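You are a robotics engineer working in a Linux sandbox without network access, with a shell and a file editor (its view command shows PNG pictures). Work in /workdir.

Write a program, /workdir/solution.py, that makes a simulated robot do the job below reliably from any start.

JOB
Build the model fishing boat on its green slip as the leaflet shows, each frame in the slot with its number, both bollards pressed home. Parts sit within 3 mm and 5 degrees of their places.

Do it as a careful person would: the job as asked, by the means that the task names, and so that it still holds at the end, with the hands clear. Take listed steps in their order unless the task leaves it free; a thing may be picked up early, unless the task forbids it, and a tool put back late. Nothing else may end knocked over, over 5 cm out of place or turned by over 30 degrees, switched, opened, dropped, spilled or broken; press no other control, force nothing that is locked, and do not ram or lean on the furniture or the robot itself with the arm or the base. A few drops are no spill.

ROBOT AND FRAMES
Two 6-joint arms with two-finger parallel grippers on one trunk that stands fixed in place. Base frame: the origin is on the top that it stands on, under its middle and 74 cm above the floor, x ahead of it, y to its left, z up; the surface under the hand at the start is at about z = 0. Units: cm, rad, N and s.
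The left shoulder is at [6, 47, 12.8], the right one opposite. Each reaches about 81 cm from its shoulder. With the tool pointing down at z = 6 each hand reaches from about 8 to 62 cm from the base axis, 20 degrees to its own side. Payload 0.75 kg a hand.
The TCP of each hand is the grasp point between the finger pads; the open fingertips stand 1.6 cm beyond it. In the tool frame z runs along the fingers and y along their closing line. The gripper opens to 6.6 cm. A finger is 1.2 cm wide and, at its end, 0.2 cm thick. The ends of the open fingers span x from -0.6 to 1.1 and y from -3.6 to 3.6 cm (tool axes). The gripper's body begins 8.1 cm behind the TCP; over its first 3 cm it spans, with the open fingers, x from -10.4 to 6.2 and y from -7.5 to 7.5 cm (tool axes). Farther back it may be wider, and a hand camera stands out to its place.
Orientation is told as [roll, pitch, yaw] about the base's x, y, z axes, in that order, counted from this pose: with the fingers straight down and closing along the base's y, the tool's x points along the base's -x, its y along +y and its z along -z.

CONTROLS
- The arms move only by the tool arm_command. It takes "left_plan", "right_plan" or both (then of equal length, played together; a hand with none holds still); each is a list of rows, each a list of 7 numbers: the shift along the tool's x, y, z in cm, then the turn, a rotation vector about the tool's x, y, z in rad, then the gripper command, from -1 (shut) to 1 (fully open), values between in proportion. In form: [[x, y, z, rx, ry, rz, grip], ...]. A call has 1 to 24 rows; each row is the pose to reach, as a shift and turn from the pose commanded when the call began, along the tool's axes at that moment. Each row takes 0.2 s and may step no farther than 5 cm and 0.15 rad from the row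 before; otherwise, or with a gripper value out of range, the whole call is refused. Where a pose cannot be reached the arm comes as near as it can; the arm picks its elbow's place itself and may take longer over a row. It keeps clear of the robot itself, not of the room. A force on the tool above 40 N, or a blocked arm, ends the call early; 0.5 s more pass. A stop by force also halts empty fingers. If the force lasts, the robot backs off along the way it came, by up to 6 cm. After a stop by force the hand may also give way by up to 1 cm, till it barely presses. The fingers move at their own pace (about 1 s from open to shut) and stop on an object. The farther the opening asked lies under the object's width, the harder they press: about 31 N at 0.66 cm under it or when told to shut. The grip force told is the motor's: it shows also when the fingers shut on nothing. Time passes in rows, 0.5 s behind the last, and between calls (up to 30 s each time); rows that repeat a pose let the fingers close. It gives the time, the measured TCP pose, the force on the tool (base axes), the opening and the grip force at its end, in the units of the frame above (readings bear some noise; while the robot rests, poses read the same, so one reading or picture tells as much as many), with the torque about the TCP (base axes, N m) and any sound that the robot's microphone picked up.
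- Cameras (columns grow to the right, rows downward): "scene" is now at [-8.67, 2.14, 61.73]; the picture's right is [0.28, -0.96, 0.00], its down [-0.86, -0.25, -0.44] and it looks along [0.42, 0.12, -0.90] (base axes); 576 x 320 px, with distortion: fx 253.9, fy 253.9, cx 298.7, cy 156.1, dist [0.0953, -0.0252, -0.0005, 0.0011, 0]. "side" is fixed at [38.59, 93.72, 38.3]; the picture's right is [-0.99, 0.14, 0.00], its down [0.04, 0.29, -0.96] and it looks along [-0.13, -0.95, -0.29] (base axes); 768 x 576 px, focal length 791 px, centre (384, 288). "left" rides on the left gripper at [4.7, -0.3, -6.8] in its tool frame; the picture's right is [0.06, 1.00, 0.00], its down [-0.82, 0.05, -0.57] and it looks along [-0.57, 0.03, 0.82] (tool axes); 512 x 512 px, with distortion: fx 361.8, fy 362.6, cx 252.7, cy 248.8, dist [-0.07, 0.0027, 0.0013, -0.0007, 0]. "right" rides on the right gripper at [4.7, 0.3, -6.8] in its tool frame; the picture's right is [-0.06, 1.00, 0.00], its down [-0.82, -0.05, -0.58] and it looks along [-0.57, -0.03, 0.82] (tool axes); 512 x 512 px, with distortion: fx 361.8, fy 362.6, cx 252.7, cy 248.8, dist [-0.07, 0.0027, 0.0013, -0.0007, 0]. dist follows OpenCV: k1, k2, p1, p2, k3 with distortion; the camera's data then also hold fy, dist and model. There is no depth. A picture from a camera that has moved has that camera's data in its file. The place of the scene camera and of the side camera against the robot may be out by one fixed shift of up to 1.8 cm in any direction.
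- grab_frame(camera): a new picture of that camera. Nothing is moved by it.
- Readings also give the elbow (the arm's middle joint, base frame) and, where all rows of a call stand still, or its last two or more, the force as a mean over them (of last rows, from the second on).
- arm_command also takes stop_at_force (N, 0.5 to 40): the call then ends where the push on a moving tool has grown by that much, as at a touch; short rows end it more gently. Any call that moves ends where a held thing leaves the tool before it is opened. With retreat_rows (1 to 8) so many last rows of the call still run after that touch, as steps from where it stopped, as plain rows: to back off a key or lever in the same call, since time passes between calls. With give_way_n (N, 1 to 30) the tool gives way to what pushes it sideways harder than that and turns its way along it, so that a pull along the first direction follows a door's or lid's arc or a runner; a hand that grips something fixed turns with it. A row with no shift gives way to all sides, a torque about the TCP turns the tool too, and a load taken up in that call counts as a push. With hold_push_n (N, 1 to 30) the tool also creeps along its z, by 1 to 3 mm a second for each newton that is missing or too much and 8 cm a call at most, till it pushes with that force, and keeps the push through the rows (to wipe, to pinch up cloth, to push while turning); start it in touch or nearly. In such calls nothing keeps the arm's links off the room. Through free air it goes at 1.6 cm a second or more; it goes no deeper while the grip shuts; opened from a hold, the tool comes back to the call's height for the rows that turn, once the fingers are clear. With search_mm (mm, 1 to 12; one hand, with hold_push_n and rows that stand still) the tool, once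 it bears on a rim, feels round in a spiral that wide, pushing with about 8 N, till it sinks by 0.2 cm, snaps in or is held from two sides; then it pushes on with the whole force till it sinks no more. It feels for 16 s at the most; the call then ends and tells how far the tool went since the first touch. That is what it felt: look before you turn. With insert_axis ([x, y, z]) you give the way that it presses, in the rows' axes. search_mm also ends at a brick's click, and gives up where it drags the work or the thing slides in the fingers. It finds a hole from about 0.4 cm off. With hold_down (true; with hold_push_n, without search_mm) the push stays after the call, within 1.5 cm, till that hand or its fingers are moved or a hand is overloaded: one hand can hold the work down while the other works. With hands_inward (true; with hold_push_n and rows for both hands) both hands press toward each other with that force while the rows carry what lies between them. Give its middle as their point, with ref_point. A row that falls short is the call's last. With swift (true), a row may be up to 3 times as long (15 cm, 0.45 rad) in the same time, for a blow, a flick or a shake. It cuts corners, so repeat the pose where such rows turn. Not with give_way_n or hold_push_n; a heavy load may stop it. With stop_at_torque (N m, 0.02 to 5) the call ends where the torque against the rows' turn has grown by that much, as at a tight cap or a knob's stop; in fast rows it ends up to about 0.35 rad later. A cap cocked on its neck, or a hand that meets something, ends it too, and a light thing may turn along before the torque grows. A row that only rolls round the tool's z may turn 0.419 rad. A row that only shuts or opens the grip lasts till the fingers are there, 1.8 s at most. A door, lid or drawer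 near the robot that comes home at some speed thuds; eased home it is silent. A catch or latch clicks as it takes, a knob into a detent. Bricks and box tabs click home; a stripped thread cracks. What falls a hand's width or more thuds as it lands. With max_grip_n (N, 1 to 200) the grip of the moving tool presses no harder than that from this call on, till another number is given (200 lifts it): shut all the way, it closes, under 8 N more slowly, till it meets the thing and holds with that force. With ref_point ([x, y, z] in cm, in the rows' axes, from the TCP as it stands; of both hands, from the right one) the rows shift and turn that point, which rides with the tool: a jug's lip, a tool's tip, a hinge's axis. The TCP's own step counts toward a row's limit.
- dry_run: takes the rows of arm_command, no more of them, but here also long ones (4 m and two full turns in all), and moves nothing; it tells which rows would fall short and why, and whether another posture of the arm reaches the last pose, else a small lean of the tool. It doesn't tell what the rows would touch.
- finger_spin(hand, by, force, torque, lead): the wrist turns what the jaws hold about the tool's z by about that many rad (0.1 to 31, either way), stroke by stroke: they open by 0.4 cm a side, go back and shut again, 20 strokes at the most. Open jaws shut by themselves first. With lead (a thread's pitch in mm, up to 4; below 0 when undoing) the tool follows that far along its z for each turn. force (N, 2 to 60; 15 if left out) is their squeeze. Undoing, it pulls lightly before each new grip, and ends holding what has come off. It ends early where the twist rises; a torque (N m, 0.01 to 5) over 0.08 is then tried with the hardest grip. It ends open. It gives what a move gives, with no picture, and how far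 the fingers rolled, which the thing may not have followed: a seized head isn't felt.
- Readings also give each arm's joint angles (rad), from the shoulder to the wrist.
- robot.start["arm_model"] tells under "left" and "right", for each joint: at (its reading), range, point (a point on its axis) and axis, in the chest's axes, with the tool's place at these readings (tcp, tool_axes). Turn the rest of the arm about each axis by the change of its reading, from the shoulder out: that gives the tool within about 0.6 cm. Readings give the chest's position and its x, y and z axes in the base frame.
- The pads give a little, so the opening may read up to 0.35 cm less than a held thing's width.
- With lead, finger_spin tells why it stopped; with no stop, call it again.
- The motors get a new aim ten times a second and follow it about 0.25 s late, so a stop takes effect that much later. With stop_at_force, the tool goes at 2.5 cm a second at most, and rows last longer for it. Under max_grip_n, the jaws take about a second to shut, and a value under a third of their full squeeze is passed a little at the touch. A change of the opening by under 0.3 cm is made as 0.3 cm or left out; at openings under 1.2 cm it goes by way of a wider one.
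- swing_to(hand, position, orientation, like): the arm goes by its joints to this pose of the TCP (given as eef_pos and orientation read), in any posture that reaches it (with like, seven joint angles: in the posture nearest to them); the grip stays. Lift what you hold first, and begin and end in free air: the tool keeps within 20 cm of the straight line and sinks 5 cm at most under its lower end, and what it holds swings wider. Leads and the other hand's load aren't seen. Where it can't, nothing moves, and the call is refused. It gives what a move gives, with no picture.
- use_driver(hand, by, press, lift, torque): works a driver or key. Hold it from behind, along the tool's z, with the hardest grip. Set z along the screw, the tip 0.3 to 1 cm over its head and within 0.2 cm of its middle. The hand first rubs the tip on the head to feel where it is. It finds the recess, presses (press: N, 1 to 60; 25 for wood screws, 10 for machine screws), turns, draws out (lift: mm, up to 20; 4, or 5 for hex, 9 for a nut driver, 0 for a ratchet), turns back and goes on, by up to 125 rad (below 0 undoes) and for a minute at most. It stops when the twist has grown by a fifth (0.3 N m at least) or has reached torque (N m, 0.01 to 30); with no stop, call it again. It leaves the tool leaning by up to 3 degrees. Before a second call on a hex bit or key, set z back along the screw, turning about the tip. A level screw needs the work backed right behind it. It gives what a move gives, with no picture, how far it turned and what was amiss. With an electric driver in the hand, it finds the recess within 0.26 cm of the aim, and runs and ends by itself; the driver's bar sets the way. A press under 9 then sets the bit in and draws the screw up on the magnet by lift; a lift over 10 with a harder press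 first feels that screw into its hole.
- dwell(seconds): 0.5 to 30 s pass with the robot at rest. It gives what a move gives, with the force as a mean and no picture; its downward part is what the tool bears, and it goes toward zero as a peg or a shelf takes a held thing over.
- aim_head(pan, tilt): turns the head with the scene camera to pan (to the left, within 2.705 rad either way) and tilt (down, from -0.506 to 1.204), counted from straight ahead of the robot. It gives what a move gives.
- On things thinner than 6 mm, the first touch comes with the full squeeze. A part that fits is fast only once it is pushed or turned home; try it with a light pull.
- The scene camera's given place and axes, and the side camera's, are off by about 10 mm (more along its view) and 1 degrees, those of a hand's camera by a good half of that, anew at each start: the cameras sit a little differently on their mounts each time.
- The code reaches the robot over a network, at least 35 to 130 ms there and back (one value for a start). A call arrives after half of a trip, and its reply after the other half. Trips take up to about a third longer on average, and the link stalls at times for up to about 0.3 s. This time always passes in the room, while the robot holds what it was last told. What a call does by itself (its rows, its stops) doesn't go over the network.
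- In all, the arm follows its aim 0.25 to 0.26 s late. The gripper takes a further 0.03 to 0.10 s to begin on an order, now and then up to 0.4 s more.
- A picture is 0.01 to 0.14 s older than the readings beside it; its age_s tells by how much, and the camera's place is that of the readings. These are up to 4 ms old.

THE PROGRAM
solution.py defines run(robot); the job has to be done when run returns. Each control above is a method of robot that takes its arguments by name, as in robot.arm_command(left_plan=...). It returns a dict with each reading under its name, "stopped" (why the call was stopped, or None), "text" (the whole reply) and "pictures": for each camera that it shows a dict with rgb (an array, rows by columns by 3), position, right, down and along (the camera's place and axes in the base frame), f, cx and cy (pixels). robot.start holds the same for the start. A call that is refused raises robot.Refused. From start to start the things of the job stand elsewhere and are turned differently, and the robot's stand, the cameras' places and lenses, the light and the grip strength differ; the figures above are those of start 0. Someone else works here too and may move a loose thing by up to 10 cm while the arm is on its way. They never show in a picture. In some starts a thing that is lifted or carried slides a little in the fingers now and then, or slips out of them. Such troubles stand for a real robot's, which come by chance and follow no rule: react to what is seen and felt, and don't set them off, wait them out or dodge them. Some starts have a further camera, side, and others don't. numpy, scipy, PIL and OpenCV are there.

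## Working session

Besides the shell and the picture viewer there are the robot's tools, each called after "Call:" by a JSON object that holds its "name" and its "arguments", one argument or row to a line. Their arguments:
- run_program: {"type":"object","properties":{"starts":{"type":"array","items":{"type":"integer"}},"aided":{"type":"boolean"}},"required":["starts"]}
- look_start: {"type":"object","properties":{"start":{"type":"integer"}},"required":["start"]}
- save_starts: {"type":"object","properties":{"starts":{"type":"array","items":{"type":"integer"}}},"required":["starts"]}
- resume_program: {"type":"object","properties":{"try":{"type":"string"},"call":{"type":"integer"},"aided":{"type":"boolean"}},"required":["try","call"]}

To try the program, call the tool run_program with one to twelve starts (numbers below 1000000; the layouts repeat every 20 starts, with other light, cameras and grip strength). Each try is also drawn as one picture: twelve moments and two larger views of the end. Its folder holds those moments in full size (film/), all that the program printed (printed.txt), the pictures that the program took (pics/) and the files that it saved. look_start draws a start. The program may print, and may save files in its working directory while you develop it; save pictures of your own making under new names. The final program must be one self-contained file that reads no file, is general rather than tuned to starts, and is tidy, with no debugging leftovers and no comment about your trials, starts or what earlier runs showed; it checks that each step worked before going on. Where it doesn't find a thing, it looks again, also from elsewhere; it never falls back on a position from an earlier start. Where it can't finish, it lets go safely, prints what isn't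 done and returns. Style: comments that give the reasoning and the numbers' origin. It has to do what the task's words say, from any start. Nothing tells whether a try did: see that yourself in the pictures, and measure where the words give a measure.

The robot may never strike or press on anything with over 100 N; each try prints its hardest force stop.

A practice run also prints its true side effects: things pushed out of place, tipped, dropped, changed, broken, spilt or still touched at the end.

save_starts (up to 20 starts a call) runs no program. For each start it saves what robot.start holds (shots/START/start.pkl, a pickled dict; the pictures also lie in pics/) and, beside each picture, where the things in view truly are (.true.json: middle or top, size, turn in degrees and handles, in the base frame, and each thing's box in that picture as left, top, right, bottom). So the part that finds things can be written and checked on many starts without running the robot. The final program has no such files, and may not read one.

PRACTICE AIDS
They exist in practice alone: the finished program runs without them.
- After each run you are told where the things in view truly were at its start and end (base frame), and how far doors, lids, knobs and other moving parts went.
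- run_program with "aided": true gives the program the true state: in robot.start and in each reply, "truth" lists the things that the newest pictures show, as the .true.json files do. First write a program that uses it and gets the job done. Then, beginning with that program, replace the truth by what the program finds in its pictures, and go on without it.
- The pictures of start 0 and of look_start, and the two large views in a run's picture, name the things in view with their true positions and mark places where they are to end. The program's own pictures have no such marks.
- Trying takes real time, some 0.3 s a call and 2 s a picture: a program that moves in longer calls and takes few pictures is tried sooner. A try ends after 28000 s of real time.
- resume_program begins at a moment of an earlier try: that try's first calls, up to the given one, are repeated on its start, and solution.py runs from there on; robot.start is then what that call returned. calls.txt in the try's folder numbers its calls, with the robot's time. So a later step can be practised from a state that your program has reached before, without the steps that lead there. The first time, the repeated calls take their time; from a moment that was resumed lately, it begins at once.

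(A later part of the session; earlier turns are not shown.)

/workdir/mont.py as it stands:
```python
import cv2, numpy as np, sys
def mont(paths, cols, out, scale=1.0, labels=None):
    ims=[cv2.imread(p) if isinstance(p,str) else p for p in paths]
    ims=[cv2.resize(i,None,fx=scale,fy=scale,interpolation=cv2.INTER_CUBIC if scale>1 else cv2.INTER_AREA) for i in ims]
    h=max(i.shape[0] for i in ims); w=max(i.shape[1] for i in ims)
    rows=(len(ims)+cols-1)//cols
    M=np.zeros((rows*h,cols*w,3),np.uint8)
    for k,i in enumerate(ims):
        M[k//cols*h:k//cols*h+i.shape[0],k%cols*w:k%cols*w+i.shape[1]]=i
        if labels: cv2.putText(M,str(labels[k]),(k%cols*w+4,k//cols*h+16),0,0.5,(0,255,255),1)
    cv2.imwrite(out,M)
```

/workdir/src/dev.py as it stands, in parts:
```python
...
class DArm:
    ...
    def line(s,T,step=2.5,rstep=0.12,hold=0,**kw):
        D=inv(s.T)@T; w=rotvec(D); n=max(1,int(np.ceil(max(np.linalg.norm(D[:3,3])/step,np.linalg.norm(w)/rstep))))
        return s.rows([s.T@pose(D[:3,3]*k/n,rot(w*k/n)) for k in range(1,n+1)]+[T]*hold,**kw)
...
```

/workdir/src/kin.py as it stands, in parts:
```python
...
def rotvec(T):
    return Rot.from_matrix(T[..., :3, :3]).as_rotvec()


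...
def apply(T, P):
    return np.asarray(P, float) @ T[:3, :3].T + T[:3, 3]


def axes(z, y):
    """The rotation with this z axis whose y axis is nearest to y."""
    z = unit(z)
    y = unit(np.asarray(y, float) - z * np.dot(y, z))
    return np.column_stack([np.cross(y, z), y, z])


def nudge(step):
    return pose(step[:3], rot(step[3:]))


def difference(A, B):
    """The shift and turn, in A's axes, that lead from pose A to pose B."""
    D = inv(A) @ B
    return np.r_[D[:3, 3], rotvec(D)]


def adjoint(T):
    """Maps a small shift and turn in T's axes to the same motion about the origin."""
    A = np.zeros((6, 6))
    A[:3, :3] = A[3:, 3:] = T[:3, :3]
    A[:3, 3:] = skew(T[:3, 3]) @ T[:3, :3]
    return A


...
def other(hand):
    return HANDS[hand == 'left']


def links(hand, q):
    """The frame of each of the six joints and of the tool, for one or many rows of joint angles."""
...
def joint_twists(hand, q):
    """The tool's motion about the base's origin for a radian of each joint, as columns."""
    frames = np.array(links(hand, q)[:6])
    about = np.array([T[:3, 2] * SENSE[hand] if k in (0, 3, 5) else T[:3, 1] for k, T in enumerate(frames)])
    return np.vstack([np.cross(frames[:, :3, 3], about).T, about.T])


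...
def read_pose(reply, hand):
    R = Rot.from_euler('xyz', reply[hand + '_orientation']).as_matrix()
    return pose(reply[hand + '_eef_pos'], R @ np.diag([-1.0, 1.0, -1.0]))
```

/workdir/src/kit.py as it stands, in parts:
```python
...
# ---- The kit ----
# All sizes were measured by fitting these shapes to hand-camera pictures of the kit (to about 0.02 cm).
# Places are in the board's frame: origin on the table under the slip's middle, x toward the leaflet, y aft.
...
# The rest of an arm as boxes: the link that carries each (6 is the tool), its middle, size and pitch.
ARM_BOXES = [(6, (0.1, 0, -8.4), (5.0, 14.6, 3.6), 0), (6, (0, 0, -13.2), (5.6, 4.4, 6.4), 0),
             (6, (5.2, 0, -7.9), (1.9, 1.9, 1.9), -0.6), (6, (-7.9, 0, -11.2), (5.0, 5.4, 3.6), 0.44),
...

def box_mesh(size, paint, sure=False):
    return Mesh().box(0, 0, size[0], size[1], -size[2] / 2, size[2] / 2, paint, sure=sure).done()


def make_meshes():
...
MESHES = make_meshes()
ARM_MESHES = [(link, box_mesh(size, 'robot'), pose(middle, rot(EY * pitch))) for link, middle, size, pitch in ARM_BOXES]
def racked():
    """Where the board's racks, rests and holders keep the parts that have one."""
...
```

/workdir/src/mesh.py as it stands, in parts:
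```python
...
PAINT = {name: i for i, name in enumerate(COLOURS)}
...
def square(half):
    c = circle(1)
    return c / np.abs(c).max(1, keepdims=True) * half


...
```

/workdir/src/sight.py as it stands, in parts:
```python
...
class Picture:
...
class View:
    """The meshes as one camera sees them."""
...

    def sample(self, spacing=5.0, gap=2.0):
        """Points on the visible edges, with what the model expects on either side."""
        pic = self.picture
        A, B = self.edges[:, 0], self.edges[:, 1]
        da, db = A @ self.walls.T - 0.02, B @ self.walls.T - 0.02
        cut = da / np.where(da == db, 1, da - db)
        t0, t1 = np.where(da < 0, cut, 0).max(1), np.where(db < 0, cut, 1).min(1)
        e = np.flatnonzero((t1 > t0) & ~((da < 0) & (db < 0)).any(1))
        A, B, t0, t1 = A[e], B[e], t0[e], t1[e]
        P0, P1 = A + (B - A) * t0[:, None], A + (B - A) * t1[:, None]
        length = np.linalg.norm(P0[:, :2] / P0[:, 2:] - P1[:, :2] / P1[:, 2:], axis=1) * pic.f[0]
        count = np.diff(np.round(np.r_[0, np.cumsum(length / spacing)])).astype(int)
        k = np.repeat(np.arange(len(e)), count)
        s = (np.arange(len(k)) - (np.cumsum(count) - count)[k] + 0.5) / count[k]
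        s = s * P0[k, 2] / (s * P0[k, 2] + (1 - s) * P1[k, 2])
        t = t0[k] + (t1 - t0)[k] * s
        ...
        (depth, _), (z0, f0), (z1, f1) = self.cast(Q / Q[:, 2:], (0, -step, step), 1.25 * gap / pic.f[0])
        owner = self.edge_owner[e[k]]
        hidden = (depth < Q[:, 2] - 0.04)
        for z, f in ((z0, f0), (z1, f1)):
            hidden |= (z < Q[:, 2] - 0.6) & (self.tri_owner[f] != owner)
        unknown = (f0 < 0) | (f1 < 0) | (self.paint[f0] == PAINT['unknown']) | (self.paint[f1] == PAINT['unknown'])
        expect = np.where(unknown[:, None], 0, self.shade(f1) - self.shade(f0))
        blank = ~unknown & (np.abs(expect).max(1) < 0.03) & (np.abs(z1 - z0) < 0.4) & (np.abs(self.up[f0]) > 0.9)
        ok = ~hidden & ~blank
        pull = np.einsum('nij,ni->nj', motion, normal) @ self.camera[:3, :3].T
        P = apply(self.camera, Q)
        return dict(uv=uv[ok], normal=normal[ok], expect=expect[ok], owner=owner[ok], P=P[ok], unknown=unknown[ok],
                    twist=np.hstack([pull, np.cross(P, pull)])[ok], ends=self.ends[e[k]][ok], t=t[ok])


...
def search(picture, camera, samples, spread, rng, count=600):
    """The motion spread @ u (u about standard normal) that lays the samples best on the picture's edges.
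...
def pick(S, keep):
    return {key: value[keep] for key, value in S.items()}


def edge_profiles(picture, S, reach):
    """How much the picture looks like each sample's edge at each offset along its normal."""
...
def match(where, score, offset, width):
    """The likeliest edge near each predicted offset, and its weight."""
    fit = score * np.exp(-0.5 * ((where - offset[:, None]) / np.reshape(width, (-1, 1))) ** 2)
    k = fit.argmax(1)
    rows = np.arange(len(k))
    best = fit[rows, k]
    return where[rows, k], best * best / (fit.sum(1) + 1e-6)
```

View /workdir/v/a.png

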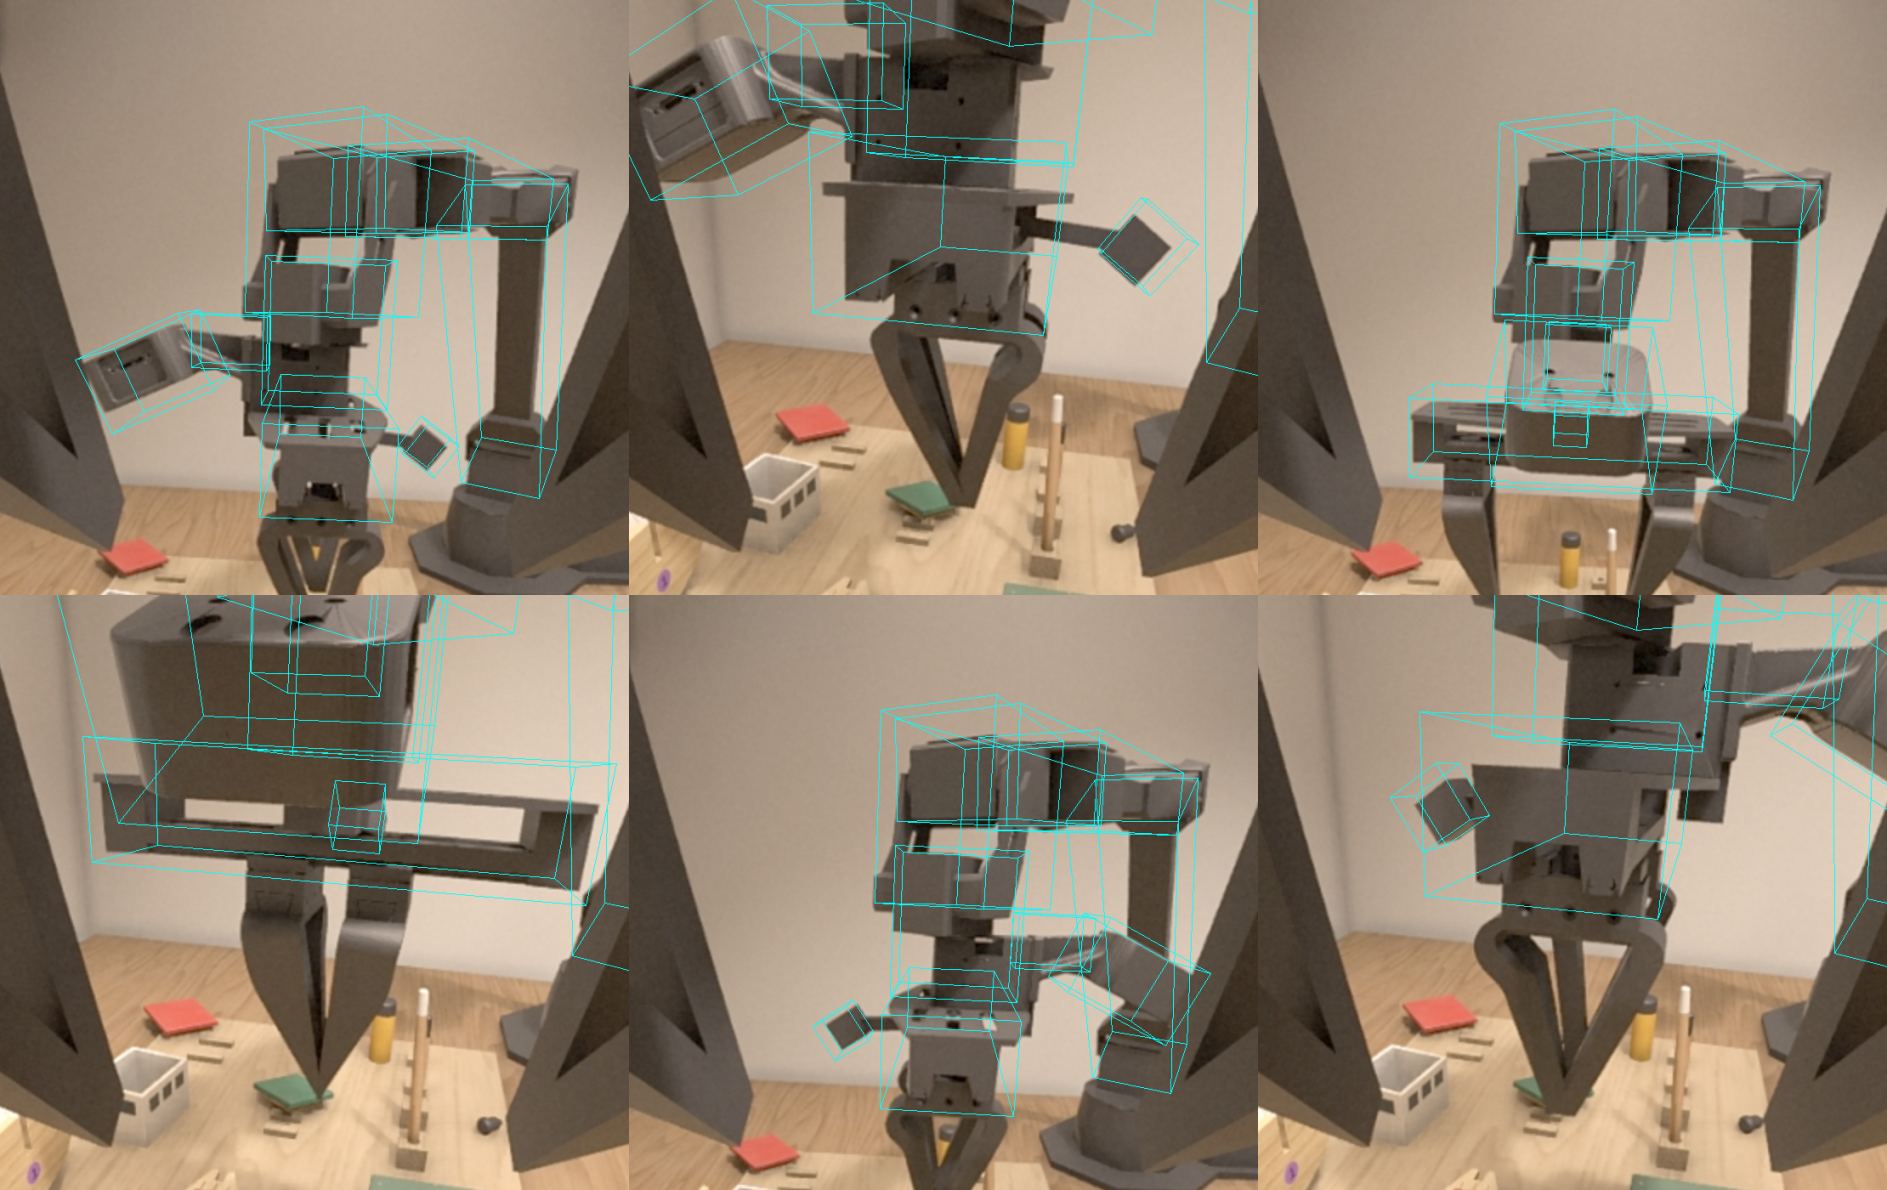

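```bash
cd /workdir && python3 - <<'EOF'
s=open('src/kit.py').read()
a=s.index("ARM_BOXES = ["); b=s.index("\n\n\ndef box_mesh")
s=s[:a]+"""ARM_BOXES = [(6, (0.1, 0, -8.2), (4.6, 14.2, 3.0), 0), (6, (-0.4, 0, -12.8), (5.0, 4.4, 6.4), 0),
             (6, (5.2, 0, -7.8), (1.6, 1.6, 1.6), -0.6), (6, (-7.7, 0, -11.4), (4.8, 4.8, 3.0), 0.44),
             (6, (-4.2, 0, -12.4), (3.4, 2.4, 2.4), 0), (4, (0.3, 0, 2.2), (6.6, 5.4, 8.0), 0),
             (3, (0, 0, -5.0), (4.4, 6.0, 12.0), 0), (2, (0, 0, 9.0), (5.0, 7.0, 24.0), 0),
             (1, (0, 0, 15.0), (8.0, 9.0, 32.0), 0)]"""+s[b:]
open('src/kit.py','w').write(s)
EOF
cat > src/belief.py <<'EOF'
from sight import *
from kit import *

# ---- What the robot believes ----


def about(T, centre):
    """Maps a shift and turn about a point, in the board's axes, to the same motion in T's axes."""
    return adjoint(inv(T) @ pose(centre))


class Belief:
    """One Kalman filter over the robot's place, the errors of its arms and cameras, and the pose of every part.

    The tools truly lie several degrees from where they are read. Fixed joint offsets, sag under gravity and the
    camera's seat explain that to about 0.5 mm; the rest is play, which is forgotten as a joint moves."""

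    PLAY = np.array([0.0015, 0.0015, 0.0015, 0.002, 0.002, 0.002])

    def __init__(self, stand, start):
        self.value, self.at, self.cov = {}, {}, np.zeros((0, 0))
        self.q, self.width, self.told_mount, self.holder = {}, {}, {}, {}
        self.rng = np.random.default_rng(0)
        self.add('stand', stand, [1.5, 1.5, 0.1, 0.002, 0.002, 0.03])
        for hand in HANDS:
            self.q[hand] = ik(hand, read_pose(start, hand))
            self.width[hand] = start[hand + '_width']
            self.told_mount[hand] = inv(read_pose(start, hand)) @ Picture(start['pictures'][hand]).told
            self.add(hand + ' mount', self.told_mount[hand], [0.25, 0.25, 0.6, 0.008, 0.008, 0.008])
            self.add(hand + ' offset', np.zeros(6), [0.015, 0.015, 0.02, 0.025, 0.03, 0.03])
            self.add(hand + ' sag', np.zeros(6), [1e-4, 0.01, 0.01, 0.01, 0.01, 1e-4])
            self.add(hand + ' play', np.zeros(6), self.PLAY)
            self.add(hand + ' jaws', np.zeros(2), [0.015, 0.015])

    def add(self, name, value, sigma):
        """Enters a quantity anew, unrelated to all others."""
        if name not in self.at:
            n = len(self.cov)
            self.at[name] = slice(n, n + len(sigma))
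            self.cov = np.pad(self.cov, (0, len(sigma)))
        k = self.at[name]
        self.value[name] = value
        self.cov[k], self.cov[:, k] = 0, 0
        self.cov[k, k] = np.diag(np.square(sigma))

    def place(self, name, T, shift, turn):
        """Enters a part that lies loose at about T, to within a shift and a turn in the board's axes."""
        self.holder[name] = None
        self.add(name, T, np.full(6, 1e-4))
        self.loosen(name, shift, turn)

    def forget(self, name):
        self.holder.pop(name, None)

    def loosen(self, name, shift, turn, frame=None):
        """A part may have shifted and turned by this much, in the given frame or else about its own middle."""
        T = self.pose(name)
        A = about(T, apply(T, MESHES[name].centre)) if frame is None else adjoint(inv(T) @ frame)
        L = A * np.r_[np.broadcast_to(shift, 3), np.broadcast_to(turn, 3)]
        self.cov[self.at[name], self.at[name]] += L @ L.T

    def fade(self, name, keep, sigma):
        k = self.at[name]
        keep = np.broadcast_to(keep, self.value[name].shape)
        self.value[name] = self.value[name] * keep
        self.cov[k] *= keep[:, None]
        self.cov[:, k] *= keep
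        self.cov[k, k] += np.diag((1 - keep ** 2) * np.square(sigma))

    def read(self, hand, T, width=None):
        q = ik(hand, T)
        self.fade(hand + ' play', np.exp(-np.abs(q - self.q[hand]) / 0.03), self.PLAY)
        self.q[hand] = q
        if width is not None:
            self.fade(hand + ' jaws', np.exp(-abs(width - self.width[hand]) / 0.1), 0.015)
            self.width[hand] = width

    def hand_over(self, name, hand):
        """From now on the part rides with this hand, or with the board if hand is None."""
        T, before = self.pose(name), self.twist(name)
        self.holder[name] = hand
        self.value[name] = inv(self.tool(hand)) @ T if hand else T
        F = np.eye(len(self.cov))
        F[self.at[name]] = adjoint(inv(T)) @ (before - self.tool_twist(hand) if hand else before)
        self.cov = F @ self.cov @ F.T

    def held(self, hand):
        return next((name for name, holder in self.holder.items() if holder == hand), None)

    # Poses in the board's frame

    @staticmethod
    def load(hand, q):
        """Gravity's torque on each joint, as a share of its greatest, for equal masses at elbow, wrist and hand."""
        frames, J = links(hand, q), joint_twists(hand, q)
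        masses = ((2, frames[2][:3, 3]), (3, frames[3][:3, 3]), (6, apply(frames[6], (0, 0, -11))))
        torque = sum(-(J[2] + J[3] * p[1] - J[4] * p[0]) * (np.arange(6) < n) for n, p in masses)
        return torque / (1, 150, 70, 9, 9, 1)

    def error(self, hand, q):
        return self.value[hand + ' offset'] + self.value[hand + ' sag'] * self.load(hand, q) + self.value[hand + ' play']

    def angles(self, hand):
        return self.q[hand] + self.error(hand, self.q[hand])

    def tool(self, hand):
        return self.value['stand'] @ fk(hand, self.angles(hand))

    def camera(self, hand):
        return self.tool(hand) @ self.value[hand + ' mount']

    def pose(self, name):
        hand = self.holder[name]
        return self.tool(hand) @ self.value[name] if hand else self.value[name]

    def solve(self, hand, T):
        """The true joint angles that put the tool at T."""
        return ik(hand, inv(self.value['stand']) @ T)

    # How each pose moves with the filter's state, as a motion about the board's origin

    def tool_twist(self, hand):
        A = np.zeros((6, len(self.cov)))
        A[:, self.at['stand']] = adjoint(self.value['stand'])
        J = adjoint(self.value['stand']) @ joint_twists(hand, self.angles(hand))
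        A[:, self.at[hand + ' offset']] = A[:, self.at[hand + ' play']] = J
        A[:, self.at[hand + ' sag']] = J * self.load(hand, self.q[hand])
        return A

    def twist(self, name):
        hand = self.holder.get(name) or next((h for h in HANDS if name.startswith(h)), None)
        A = self.tool_twist(hand) if hand else np.zeros((6, len(self.cov)))
        if name in self.holder:
            A[:, self.at[name]] = adjoint(self.pose(name))
        elif name.endswith('camera'):
            A[:, self.at[hand + ' mount']] = adjoint(self.camera(hand))
        elif 'finger' in name:
            A[:3, self.at[hand + ' jaws'].start + name.endswith('-')] = self.tool(hand)[:3, 1]
        return A

    def doubt(self, name, against='board', point=None):
        """Standard deviations of a part's place and turn against another body, in the board's axes."""
        point = apply(self.pose(name), MESHES[name].centre) if point is None else point
        A = adjoint(pose(-np.asarray(point))) @ (self.twist(name) - self.twist(against))
        return np.sqrt(np.einsum('ij,jk,ik->i', A, self.cov, A).clip(0))

    def bodies(self, eye):
        out = [(name, MESHES[name], np.eye(4)) for name in ('table', 'leaflet', 'board')]
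        out += [(name, MESHES[name], self.pose(name)) for name in self.holder]
        for hand in HANDS:
            frames = self.value['stand'] @ np.array(links(hand, self.angles(hand)))
            for k, side in enumerate('+-'):
                y = (0.5 - k) * self.width[hand] + self.value[hand + ' jaws'][k]
                out.append((f'{hand} finger {side}', MESHES['finger ' + side], frames[6] @ pose((0, y, 0))))
            if hand != eye:
                out += [('arm', mesh, frames[link] @ T) for link, mesh, T in ARM_MESHES]
        return out

    def shift(self, base, step):
        for name, k in self.at.items():
            self.value[name] = base[name] @ nudge(step[k]) if base[name].ndim == 2 else base[name] + step[k]

    def tell(self, A, residual, sigma):
        """An ordinary measurement: A times the state's error was found to be residual, give or take sigma."""
        gain = self.cov @ A.T @ np.linalg.inv(A @ self.cov @ A.T + np.diag(np.square(sigma)))
        self.shift(dict(self.value), gain @ residual)
        self.cov = self.cov - gain @ A @ self.cov

    # Pictures

    def view(self, picture, hand):
        view = View(picture, self.camera(hand), self.bodies(hand))
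        eye = self.twist(hand + ' camera')
        view.twists = np.array([self.twist(name) - eye for name in view.names])
        return view

    def acquire(self, picture, hand):
        """Wide search: a step of the state that brings every doubtful body to within a pixel or two of its picture.

        First the hand's own fingers, which fix the camera's seat, then the board with all that is sure on it,
        which fixes the arm, then the other hand and each doubtful part by itself."""
        base, cov, step = dict(self.value), self.cov, np.zeros(len(self.cov))
        view = self.view(picture, hand)
        S = view.sample(8)
        parts = [name for name in view.names if name in self.holder]
        sure = [name for name in parts if not self.holder[name]
                and (self.doubt(name) * np.repeat((1, MESHES[name].radius), 3)).max() < 0.25]
        groups = [[f'{hand} finger +', f'{hand} finger -'], ['board'] + sure]
        groups += [[name] for name in parts if name not in sure]
        groups += [[f'{other(hand)} finger +', f'{other(hand)} finger -']]
        for group in groups:
            owners = [view.names.index(name) for name in group if name in view.names]
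            mine = pick(S, np.isin(S['owner'], owners))
            if len(mine['P']) < 8:
                continue
            A = view.twists[owners[0]]
            size, ways = np.linalg.eigh(A @ cov @ A.T)
            spread = ways * np.sqrt(size.clip(1e-12))
            J = mine['twist'] @ spread / np.sqrt(len(mine['P']))
            if np.linalg.norm(J) < 1.8:
                continue
            u, _ = search(picture, view.camera, lambda scale: view.sample_of(owners, scale), spread, self.rng)
            H = J @ np.linalg.solve(spread, A)
            H, found = np.linalg.qr(np.column_stack([H, J @ u]), mode='r')[:6, :-1], None
            found = np.linalg.qr(np.column_stack([J @ np.linalg.solve(spread, A), J @ u]), mode='r')[:6, -1]
            gain = cov @ H.T @ np.linalg.inv(H @ cov @ H.T + 0.4 ** 2 * np.eye(len(H)))
            step, cov = step + gain @ found, cov - gain @ H @ cov
            self.shift(base, step)
            view = self.view(picture, hand)
            S = view.sample(8)
        self.value = base
        return step

    def see(self, picture, hand):
        """Fits everything in view to the picture's edges.

        Returns, for each body in view, the share of its clear edges that the picture bears out, and their number."""
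        self.read(hand, picture.told @ inv(self.told_mount[hand]))
        step = self.acquire(picture, hand)
        base = dict(self.value)
        size, ways = np.linalg.eigh(self.cov)
        L = ways * np.sqrt(size.clip(1e-14))
        u = np.linalg.solve(L, step)
        for widths, least in (((3, 2.2, 1.6), 0), ((1.6, 1.2, 1, 1), 0.3)):
            self.shift(base, L @ u)
            view, origin = self.view(picture, hand), u
            S = view.sample(4)
            where, score = edge_profiles(picture, S, int(2.5 * widths[0] + 2))
            A, owner = view.twists @ L, S['owner']
            clear = (np.abs(S['expect']).max(1) > 0.25) | S['unknown']
            for width in widths:
                offset = (S['twist'] * (A @ (u - origin))[owner]).sum(1)
                found, weight = match(where, score, offset, width)
                weight = weight / (1 + ((found - offset) / width) ** 2)
                H, g, support = np.eye(len(u)), np.zeros(len(u)), {}
                for k, name in enumerate(view.names):
                    mine = owner == k
                    if (mine & clear).sum() < 4:
                        continue
                    support[name] = ((weight[mine & clear] > 0.25).mean(), (mine & clear).sum())
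                    if support[name][0] < least:
                        continue
                    J = S['twist'][mine]
                    JW = J.T * weight[mine] / (1.3 * width) ** 2
                    # Errors of shape and shading are shared by a body's edges, so no number of them says more
                    # than about 0.1 mm and 0.1 degrees.
                    floor = adjoint(pose(S['P'][mine].mean(0))) * np.repeat((0.008, 0.0015), 3)
                    damp = np.linalg.inv(np.eye(6) + JW @ J @ floor @ floor.T)
                    H += A[k].T @ damp @ JW @ J @ A[k]
                    g += A[k].T @ damp @ JW @ (found[mine] + J @ A[k] @ origin)
                u = np.linalg.solve(H, g)
        self.shift(base, L @ u)
        self.cov = L @ np.linalg.solve(H, L.T)
        self.seen = S, found - offset, weight
        return support
EOF
python3 - <<'EOF'
s=open('/workdir/src/sight.py').read()
s=s.replace('''    def sample(self, spacing=5.0, gap=2.0):
        """Points on the visible edges, with what the model expects on either side."""''','''    def sample_of(self, owners, gap):
        """At most some 300 samples of these bodies."""
        S = self.sample(4, gap, owners)
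        return pick(S, slice(None, None, len(S['P']) // 300 + 1))

    def sample(self, spacing, gap=2.0, owners=None):
        """Points on the visible edges, with what the model expects on either side."""''')
s=s.replace("e = np.flatnonzero((t1 > t0) & ~((da < 0) & (db < 0)).any(1))","wanted = True if owners is None else np.isin(self.edge_owner, owners)\n        e = np.flatnonzero(wanted & (t1 > t0) & ~((da < 0) & (db < 0)).any(1))")
s=s.replace("        ok = ~hidden & ~blank\n","        blank |= (self.paint[f0] == PAINT['robot']) & (self.paint[f1] == PAINT['robot']) & (f0 >= 0) & (f1 >= 0)\n        ok = ~hidden & ~blank\n")
open('/workdir/src/sight.py','w').write(s)
EOF
cat > dv.py <<'EOF'
import sys,pickle,cv2,time,json,os
sys.path.insert(0,'/workdir/src'); sys.path.insert(0,'/workdir')
import numpy as np
from mont import mont
np.set_printoptions(precision=3,suppress=True,linewidth=170)
def overlay(pic,S,m=None,w=None,sc=2):
    im=cv2.resize(np.ascontiguousarray(pic.rgb[...,::-1]),None,fx=sc,fy=sc,interpolation=cv2.INTER_CUBIC)
    for i,u in enumerate(S['uv']):
        p=(u+.5)*sc-.5; t=S['normal'][i][::-1]*(1,-1)*sc*.7
        c=(255,255,0) if w is None else ((0,255,0) if w[i]>.25 else (0,0,255))
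        cv2.line(im,tuple(((p-t)*16).astype(int)),tuple(((p+t)*16).astype(int)),c,1,cv2.LINE_AA,4)
    return np.ascontiguousarray(im[::-1,::-1])
EOF
cat > t4.py <<'EOF'
import os; os.environ['OMP_NUM_THREADS']='1'; os.environ['OPENBLAS_NUM_THREADS']='1'
from dv import *
from belief import *
log=pickle.load(open('runs/003_start5/log.pkl','rb')); st=pickle.load(open('shots/5/start.pkl','rb')); P=pickle.load(open('v/dfit.pkl','rb'))
b=Belief(pose([-22.2,0.7,0],rot(EZ*.02)),st)
for n,T in racked().items(): b.place(n,T,[.1,.1,.01],.015)
for n in ('wheelhouse','roof','hatch','funnel'): b.place(n,P[n]@nudge(np.array([.3,-.3,0,0,0,.1])),[.5,.5,.1],[.03,.03,.1])
ims=[]
for k,l in enumerate(log[:62]):
    pic=Picture(l['pic']); h=l['hand']; b.read(h,l['T'],l['w']); C0=b.camera(h); t=time.time(); sup=b.see(pic,h); t=time.time()-t
    if k==33: print()
    A=pose([0,0,10]); d=difference(C0@A,b.camera(h)@A); e=difference(P[f'c{k}']@A,b.camera(h)@A)
    print(k,'%.2f'%t,'pred',(d[:3]*10).round(1),'%.2f'%np.degrees(np.linalg.norm(d[3:])),'err',(e[:3]*10).round(1),'%.2f'%np.degrees(np.linalg.norm(e[3:])),' '.join('%s:%.2f/%d'%(n,s,c) for n,(s,c) in sup.items() if s<.55 and c>15))
    if k in (0,16,33,47): ims.append(overlay(pic,*b.seen))
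for n in b.at:
    if n not in b.holder: print(n,b.value[n] if b.value[n].ndim==1 else np.r_[b.value[n][:3,3],rotvec(b.value[n])],np.sqrt(np.diag(b.cov))[b.at[n]])
mont(ims,2,'v/a.png',.7)
EOF
python3 t4.py
```

```text
0 0.41 pred [ -4.  -12.2 -21.4] 2.50 err [ 0.  -0.1 -0. ] 0.05 
1 0.14 pred [-0.2 -0.8 -1.5] 0.37 err [ 0.  -0.  -0.1] 0.03 
2 0.09 pred [ 1.   0.7 -1.3] 0.19 err [-0.   0.   0.1] 0.06 
3 0.26 pred [ 0.5  0.  -1.2] 0.08 err [-0.3 -0.2  0.1] 0.09 frame 4:0.53/47
4 0.10 pred [ 0.3 -0.8 -1.1] 0.09 err [ 0.3 -0.1  0.1] 0.07 
5 0.09 pred [ 0.1 -0.6 -0.5] 0.10 err [ 0.1  0.1 -0.1] 0.07 
6 0.14 pred [ 0.1 -0.3 -0.5] 0.07 err [-0.1 -0.1  0.3] 0.05 
7 0.10 pred [-0.1 -0.7 -0.5] 0.14 err [0.3 0.  0. ] 0.10 
8 0.12 pred [ 0.3 -0.6 -0.1] 0.06 err [-0.1  0.1  0.2] 0.09 
9 0.16 pred [ 0.4 -0.6 -0.5] 0.05 err [-0.2  0.1  0.1] 0.18 
10 0.23 pred [ 0.2 -0.6 -0.7] 0.08 err [ 0.2 -0.   0. ] 0.09 frame 1:0.52/21
11 0.19 pred [ 0.2 -0.6 -0.7] 0.09 err [ 0.1 -0.   0.1] 0.06 
12 0.12 pred [ 0.2 -0.8 -0.7] 0.12 err [0.  0.  0.3] 0.11 
13 0.11 pred [-0.2 -0.5 -0.6] 0.10 err [-0.  -0.   0.4] 0.11 
14 0.13 pred [-0.  -0.3 -0.9] 0.05 err [0.3 0.  0.1] 0.09 
15 0.14 pred [-0.  -0.5 -0.7] 0.06 err [-0.2  0.2  0.3] 0.13 
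16 0.15 pred [ 0.1 -0.5 -0.6] 0.11 err [ 0.2  0.1 -0. ] 0.07 
17 0.26 pred [-0.1 -0.4 -1. ] 0.12 err [0.4 0.1 0. ] 0.24 frame 6:0.55/22
18 0.17 pred [ 0.3 -0.1 -0.4] 0.16 err [ 0.4 -0.1 -0.3] 0.31 
19 0.11 pred [ 0.3 -0.2 -0.8] 0.12 err [ 0.3  0.1 -0.3] 0.21 keel:0.06/189
20 0.10 pred [ 0.7 -0.5 -0.8] 0.03 err [ 0.   0.4 -0.4] 0.24 keel:0.00/42
21 0.06 pred [-0.  -0.6 -0.8] 0.07 err [-0.1  0.1  0.1] 0.29 
22 0.09 pred [ 0.4 -1.1 -1.5] 0.10 err [ 0.1 -0.2 -0.4] 0.09 keel:0.39/83
23 0.21 pred [ 0.  -0.5 -0.7] 0.09 err [-0.   0.  -0.1] 0.06 keel:0.46/98
24 0.05 pred [ 0.1 -0.7 -0.7] 0.13 err [-0.3 -0.1 -0. ] 0.15 
25 0.09 pred [-0.2 -0.6 -0.3] 0.19 err [-0.1 -0.1  0.1] 0.06 
26 0.15 pred [ 0.1 -0.7 -0.8] 0.08 err [ 0.2 -0.1 -0. ] 0.10 keel:0.53/227
27 0.07 pred [ 0.1 -0.6 -0.4] 0.05 err [-0.1 -0.  -0.1] 0.08 
28 0.12 pred [-0.1 -0.1 -0.2] 0.09 err [ 0.   0.1 -0.2] 0.07 
29 0.12 pred [-0.3 -0.4 -0.3] 0.07 err [ 0.  -0.1  0.1] 0.09 
30 0.07 pred [-0.1 -0.1 -0.8] 0.07 err [-0.7 -0.3  0. ] 0.19 keel:0.40/48
31 0.13 pred [ 0.2 -0.3 -0.6] 0.06 err [ 0.1 -0.1 -0.2] 0.05 keel:0.44/163
32 0.15 pred [ 0.1 -0.6 -0.8] 0.09 err [ 0.1 -0.  -0.1] 0.03 keel:0.30/236 short mast:0.45/20

33 0.37 pred [10.4  7.7 -3.4] 3.05 err [-0.  -0.1 -0.1] 0.05 left finger -:0.27/125
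34 0.13 pred [ 1.6 -2.4 -1.8] 0.60 err [-0.5 -0.6  1.3] 0.45 
35 0.09 pred [-0.9  0.7 -0. ] 0.30 err [-0.  -0.  -0.1] 0.07 
36 0.20 pred [-0.1  0.5 -0.6] 0.15 err [-0.2 -0.2 -0. ] 0.10 keel:0.44/229
37 0.12 pred [-0.9 -0.8  0.6] 0.14 err [ 0.2  0.3 -0.2] 0.27 
38 0.09 pred [ 0.6 -0.3 -0.4] 0.11 err [-0.2  0.2 -0.2] 0.10 keel:0.37/163
39 0.12 pred [-0.4 -0.1  0.8] 0.03 err [ 0.1  0.4 -0.2] 0.24 keel:0.31/120
40 0.15 pred [-1.1 -0.9  0.1] 0.08 err [-0.1  0.3 -0.2] 0.16 keel:0.51/429
41 0.19 pred [-0.4 -0.3  0.6] 0.10 err [-0.1  0.  -0.2] 0.07 keel:0.54/407 stringer 2:0.40/100
42 0.09 pred [-1.5 -0.9 -0.4] 0.14 err [-0.1  0.5 -0.1] 0.29 keel:0.45/319
43 0.10 pred [-0.7 -0.5 -0.3] 0.07 err [-0.1  0.3 -0.2] 0.18 keel:0.44/320
44 0.11 pred [-0.5  0.1  0.2] 0.08 err [ 0.2  0.3 -0.3] 0.11 keel:0.36/281
45 0.13 pred [-1.1 -0.4 -0.5] 0.12 err [-0.2  0.2 -0. ] 0.12 
46 0.18 pred [-0.4  1.6 -0.7] 0.15 err [ 0.2 -0.1  0.3] 0.06 frame 3:0.53/83
47 0.17 pred [0.1 1.1 0.6] 0.05 err [ 0.1 -0.2  0. ] 0.08 
48 0.15 pred [-0.3  0.5  0.5] 0.08 err [ 0.1 -0.2  0. ] 0.12 
49 0.14 pred [-0.4  0.6  0.4] 0.05 err [ 0.2 -0.1 -0. ] 0.10 
50 0.11 pred [-0.4  0.3  0.3] 0.10 err [ 0.2 -0.1 -0.1] 0.14 
51 0.08 pred [-0.4  0.3  0.6] 0.11 err [ 0.2 -0.  -0.1] 0.11 
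52 0.16 pred [ 1.4 -0.  -0.7] 0.17 err [-0.6 -0.1  0. ] 0.34 
53 0.15 pred [0.7 0.4 0.2] 0.23 err [-0.4 -0.1 -0.2] 0.23 keel:0.53/124
54 0.07 pred [-0.1  1.7  0.2] 0.18 err [-0.5  3.4  2.2] 0.16 board:0.39/374 frame 1:0.37/79 frame 6:0.17/93 frame 4:0.30/147 frame 2:0.05/111 frame 5:0.09/138
55 0.08 pred [0.  1.  0.1] 0.34 err [ 0.1 -0.6  0. ] 0.22 
56 0.19 pred [-0.2 -0.2 -0.3] 0.10 err [ 0.1 -0.  -0. ] 0.01 
57 0.14 pred [-0.1  0.1  0.2] 0.08 err [ 0.1 -0.   0. ] 0.06 
58 0.10 pred [ 0.7 -0.2 -0.4] 0.20 err [-0.4  0.1 -0. ] 0.20 keel:0.52/106
59 0.08 pred [-0.4  0.4  0. ] 0.22 err [ 0.4 -0.2  0.1] 0.11 
60 0.15 pred [ 0.5  0.4 -0.2] 0.12 err [-0.7 -0.3 -0.1] 0.18 keel:0.52/188 tall mast:0.00/20
61 0.14 pred [-0.3  0.3  0. ] 0.17 err [-0.5 -0.2 -0.1] 0.14 keel:0.45/249 frame 3:0.41/17 roof:0.46/26
stand [-23.165   0.053   0.014  -0.      0.001  -0.013] [0.024 0.02  0.033 0.    0.001 0.   ]
left mount [ 4.934 -0.157 -7.571 -0.493 -0.462  1.454] [0.009 0.004 0.007 0.    0.001 0.   ]
left offset [-0.025 -0.005 -0.005  0.023  0.031  0.009] [0.001 0.002 0.006 0.001 0.001 0.001]
left sag [-0.     0.002  0.006  0.009 -0.005 -0.   ] [0.    0.002 0.007 0.005 0.002 0.   ]
left play [-0.001 -0.001 -0.    -0.001  0.001 -0.   ] [0.001 0.001 0.001 0.001 0.001 0.001]
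left jaws [0.024 0.027] [0.008 0.009]
right mount [ 5.248  0.513 -7.682 -0.453 -0.501  1.572] [0.009 0.003 0.006 0.    0.    0.   ]
right offset [ 0.004 -0.005  0.004  0.025 -0.037 -0.008] [0.001 0.001 0.005 0.001 0.001 0.001]
right sag [-0.     0.002 -0.001 -0.    -0.004 -0.   ] [0.    0.002 0.006 0.004 0.002 0.   ]
right play [ 0.    -0.001  0.    -0.001  0.001 -0.001] [0.001 0.001 0.001 0.001 0.001 0.001]
right jaws [-0.024 -0.038] [0.008 0.008]
```

```bash
cd /workdir && sed -i 's/if k in (0,16,33,47)/if k in (19,32,33,44,54,61)/; s/mont(ims,2,.v\/a.png.,.7)/mont(ims,3,"v\/a.png",.62)/' t4.py && python3 t4.py >/dev/null
```

```text
(no output)
```

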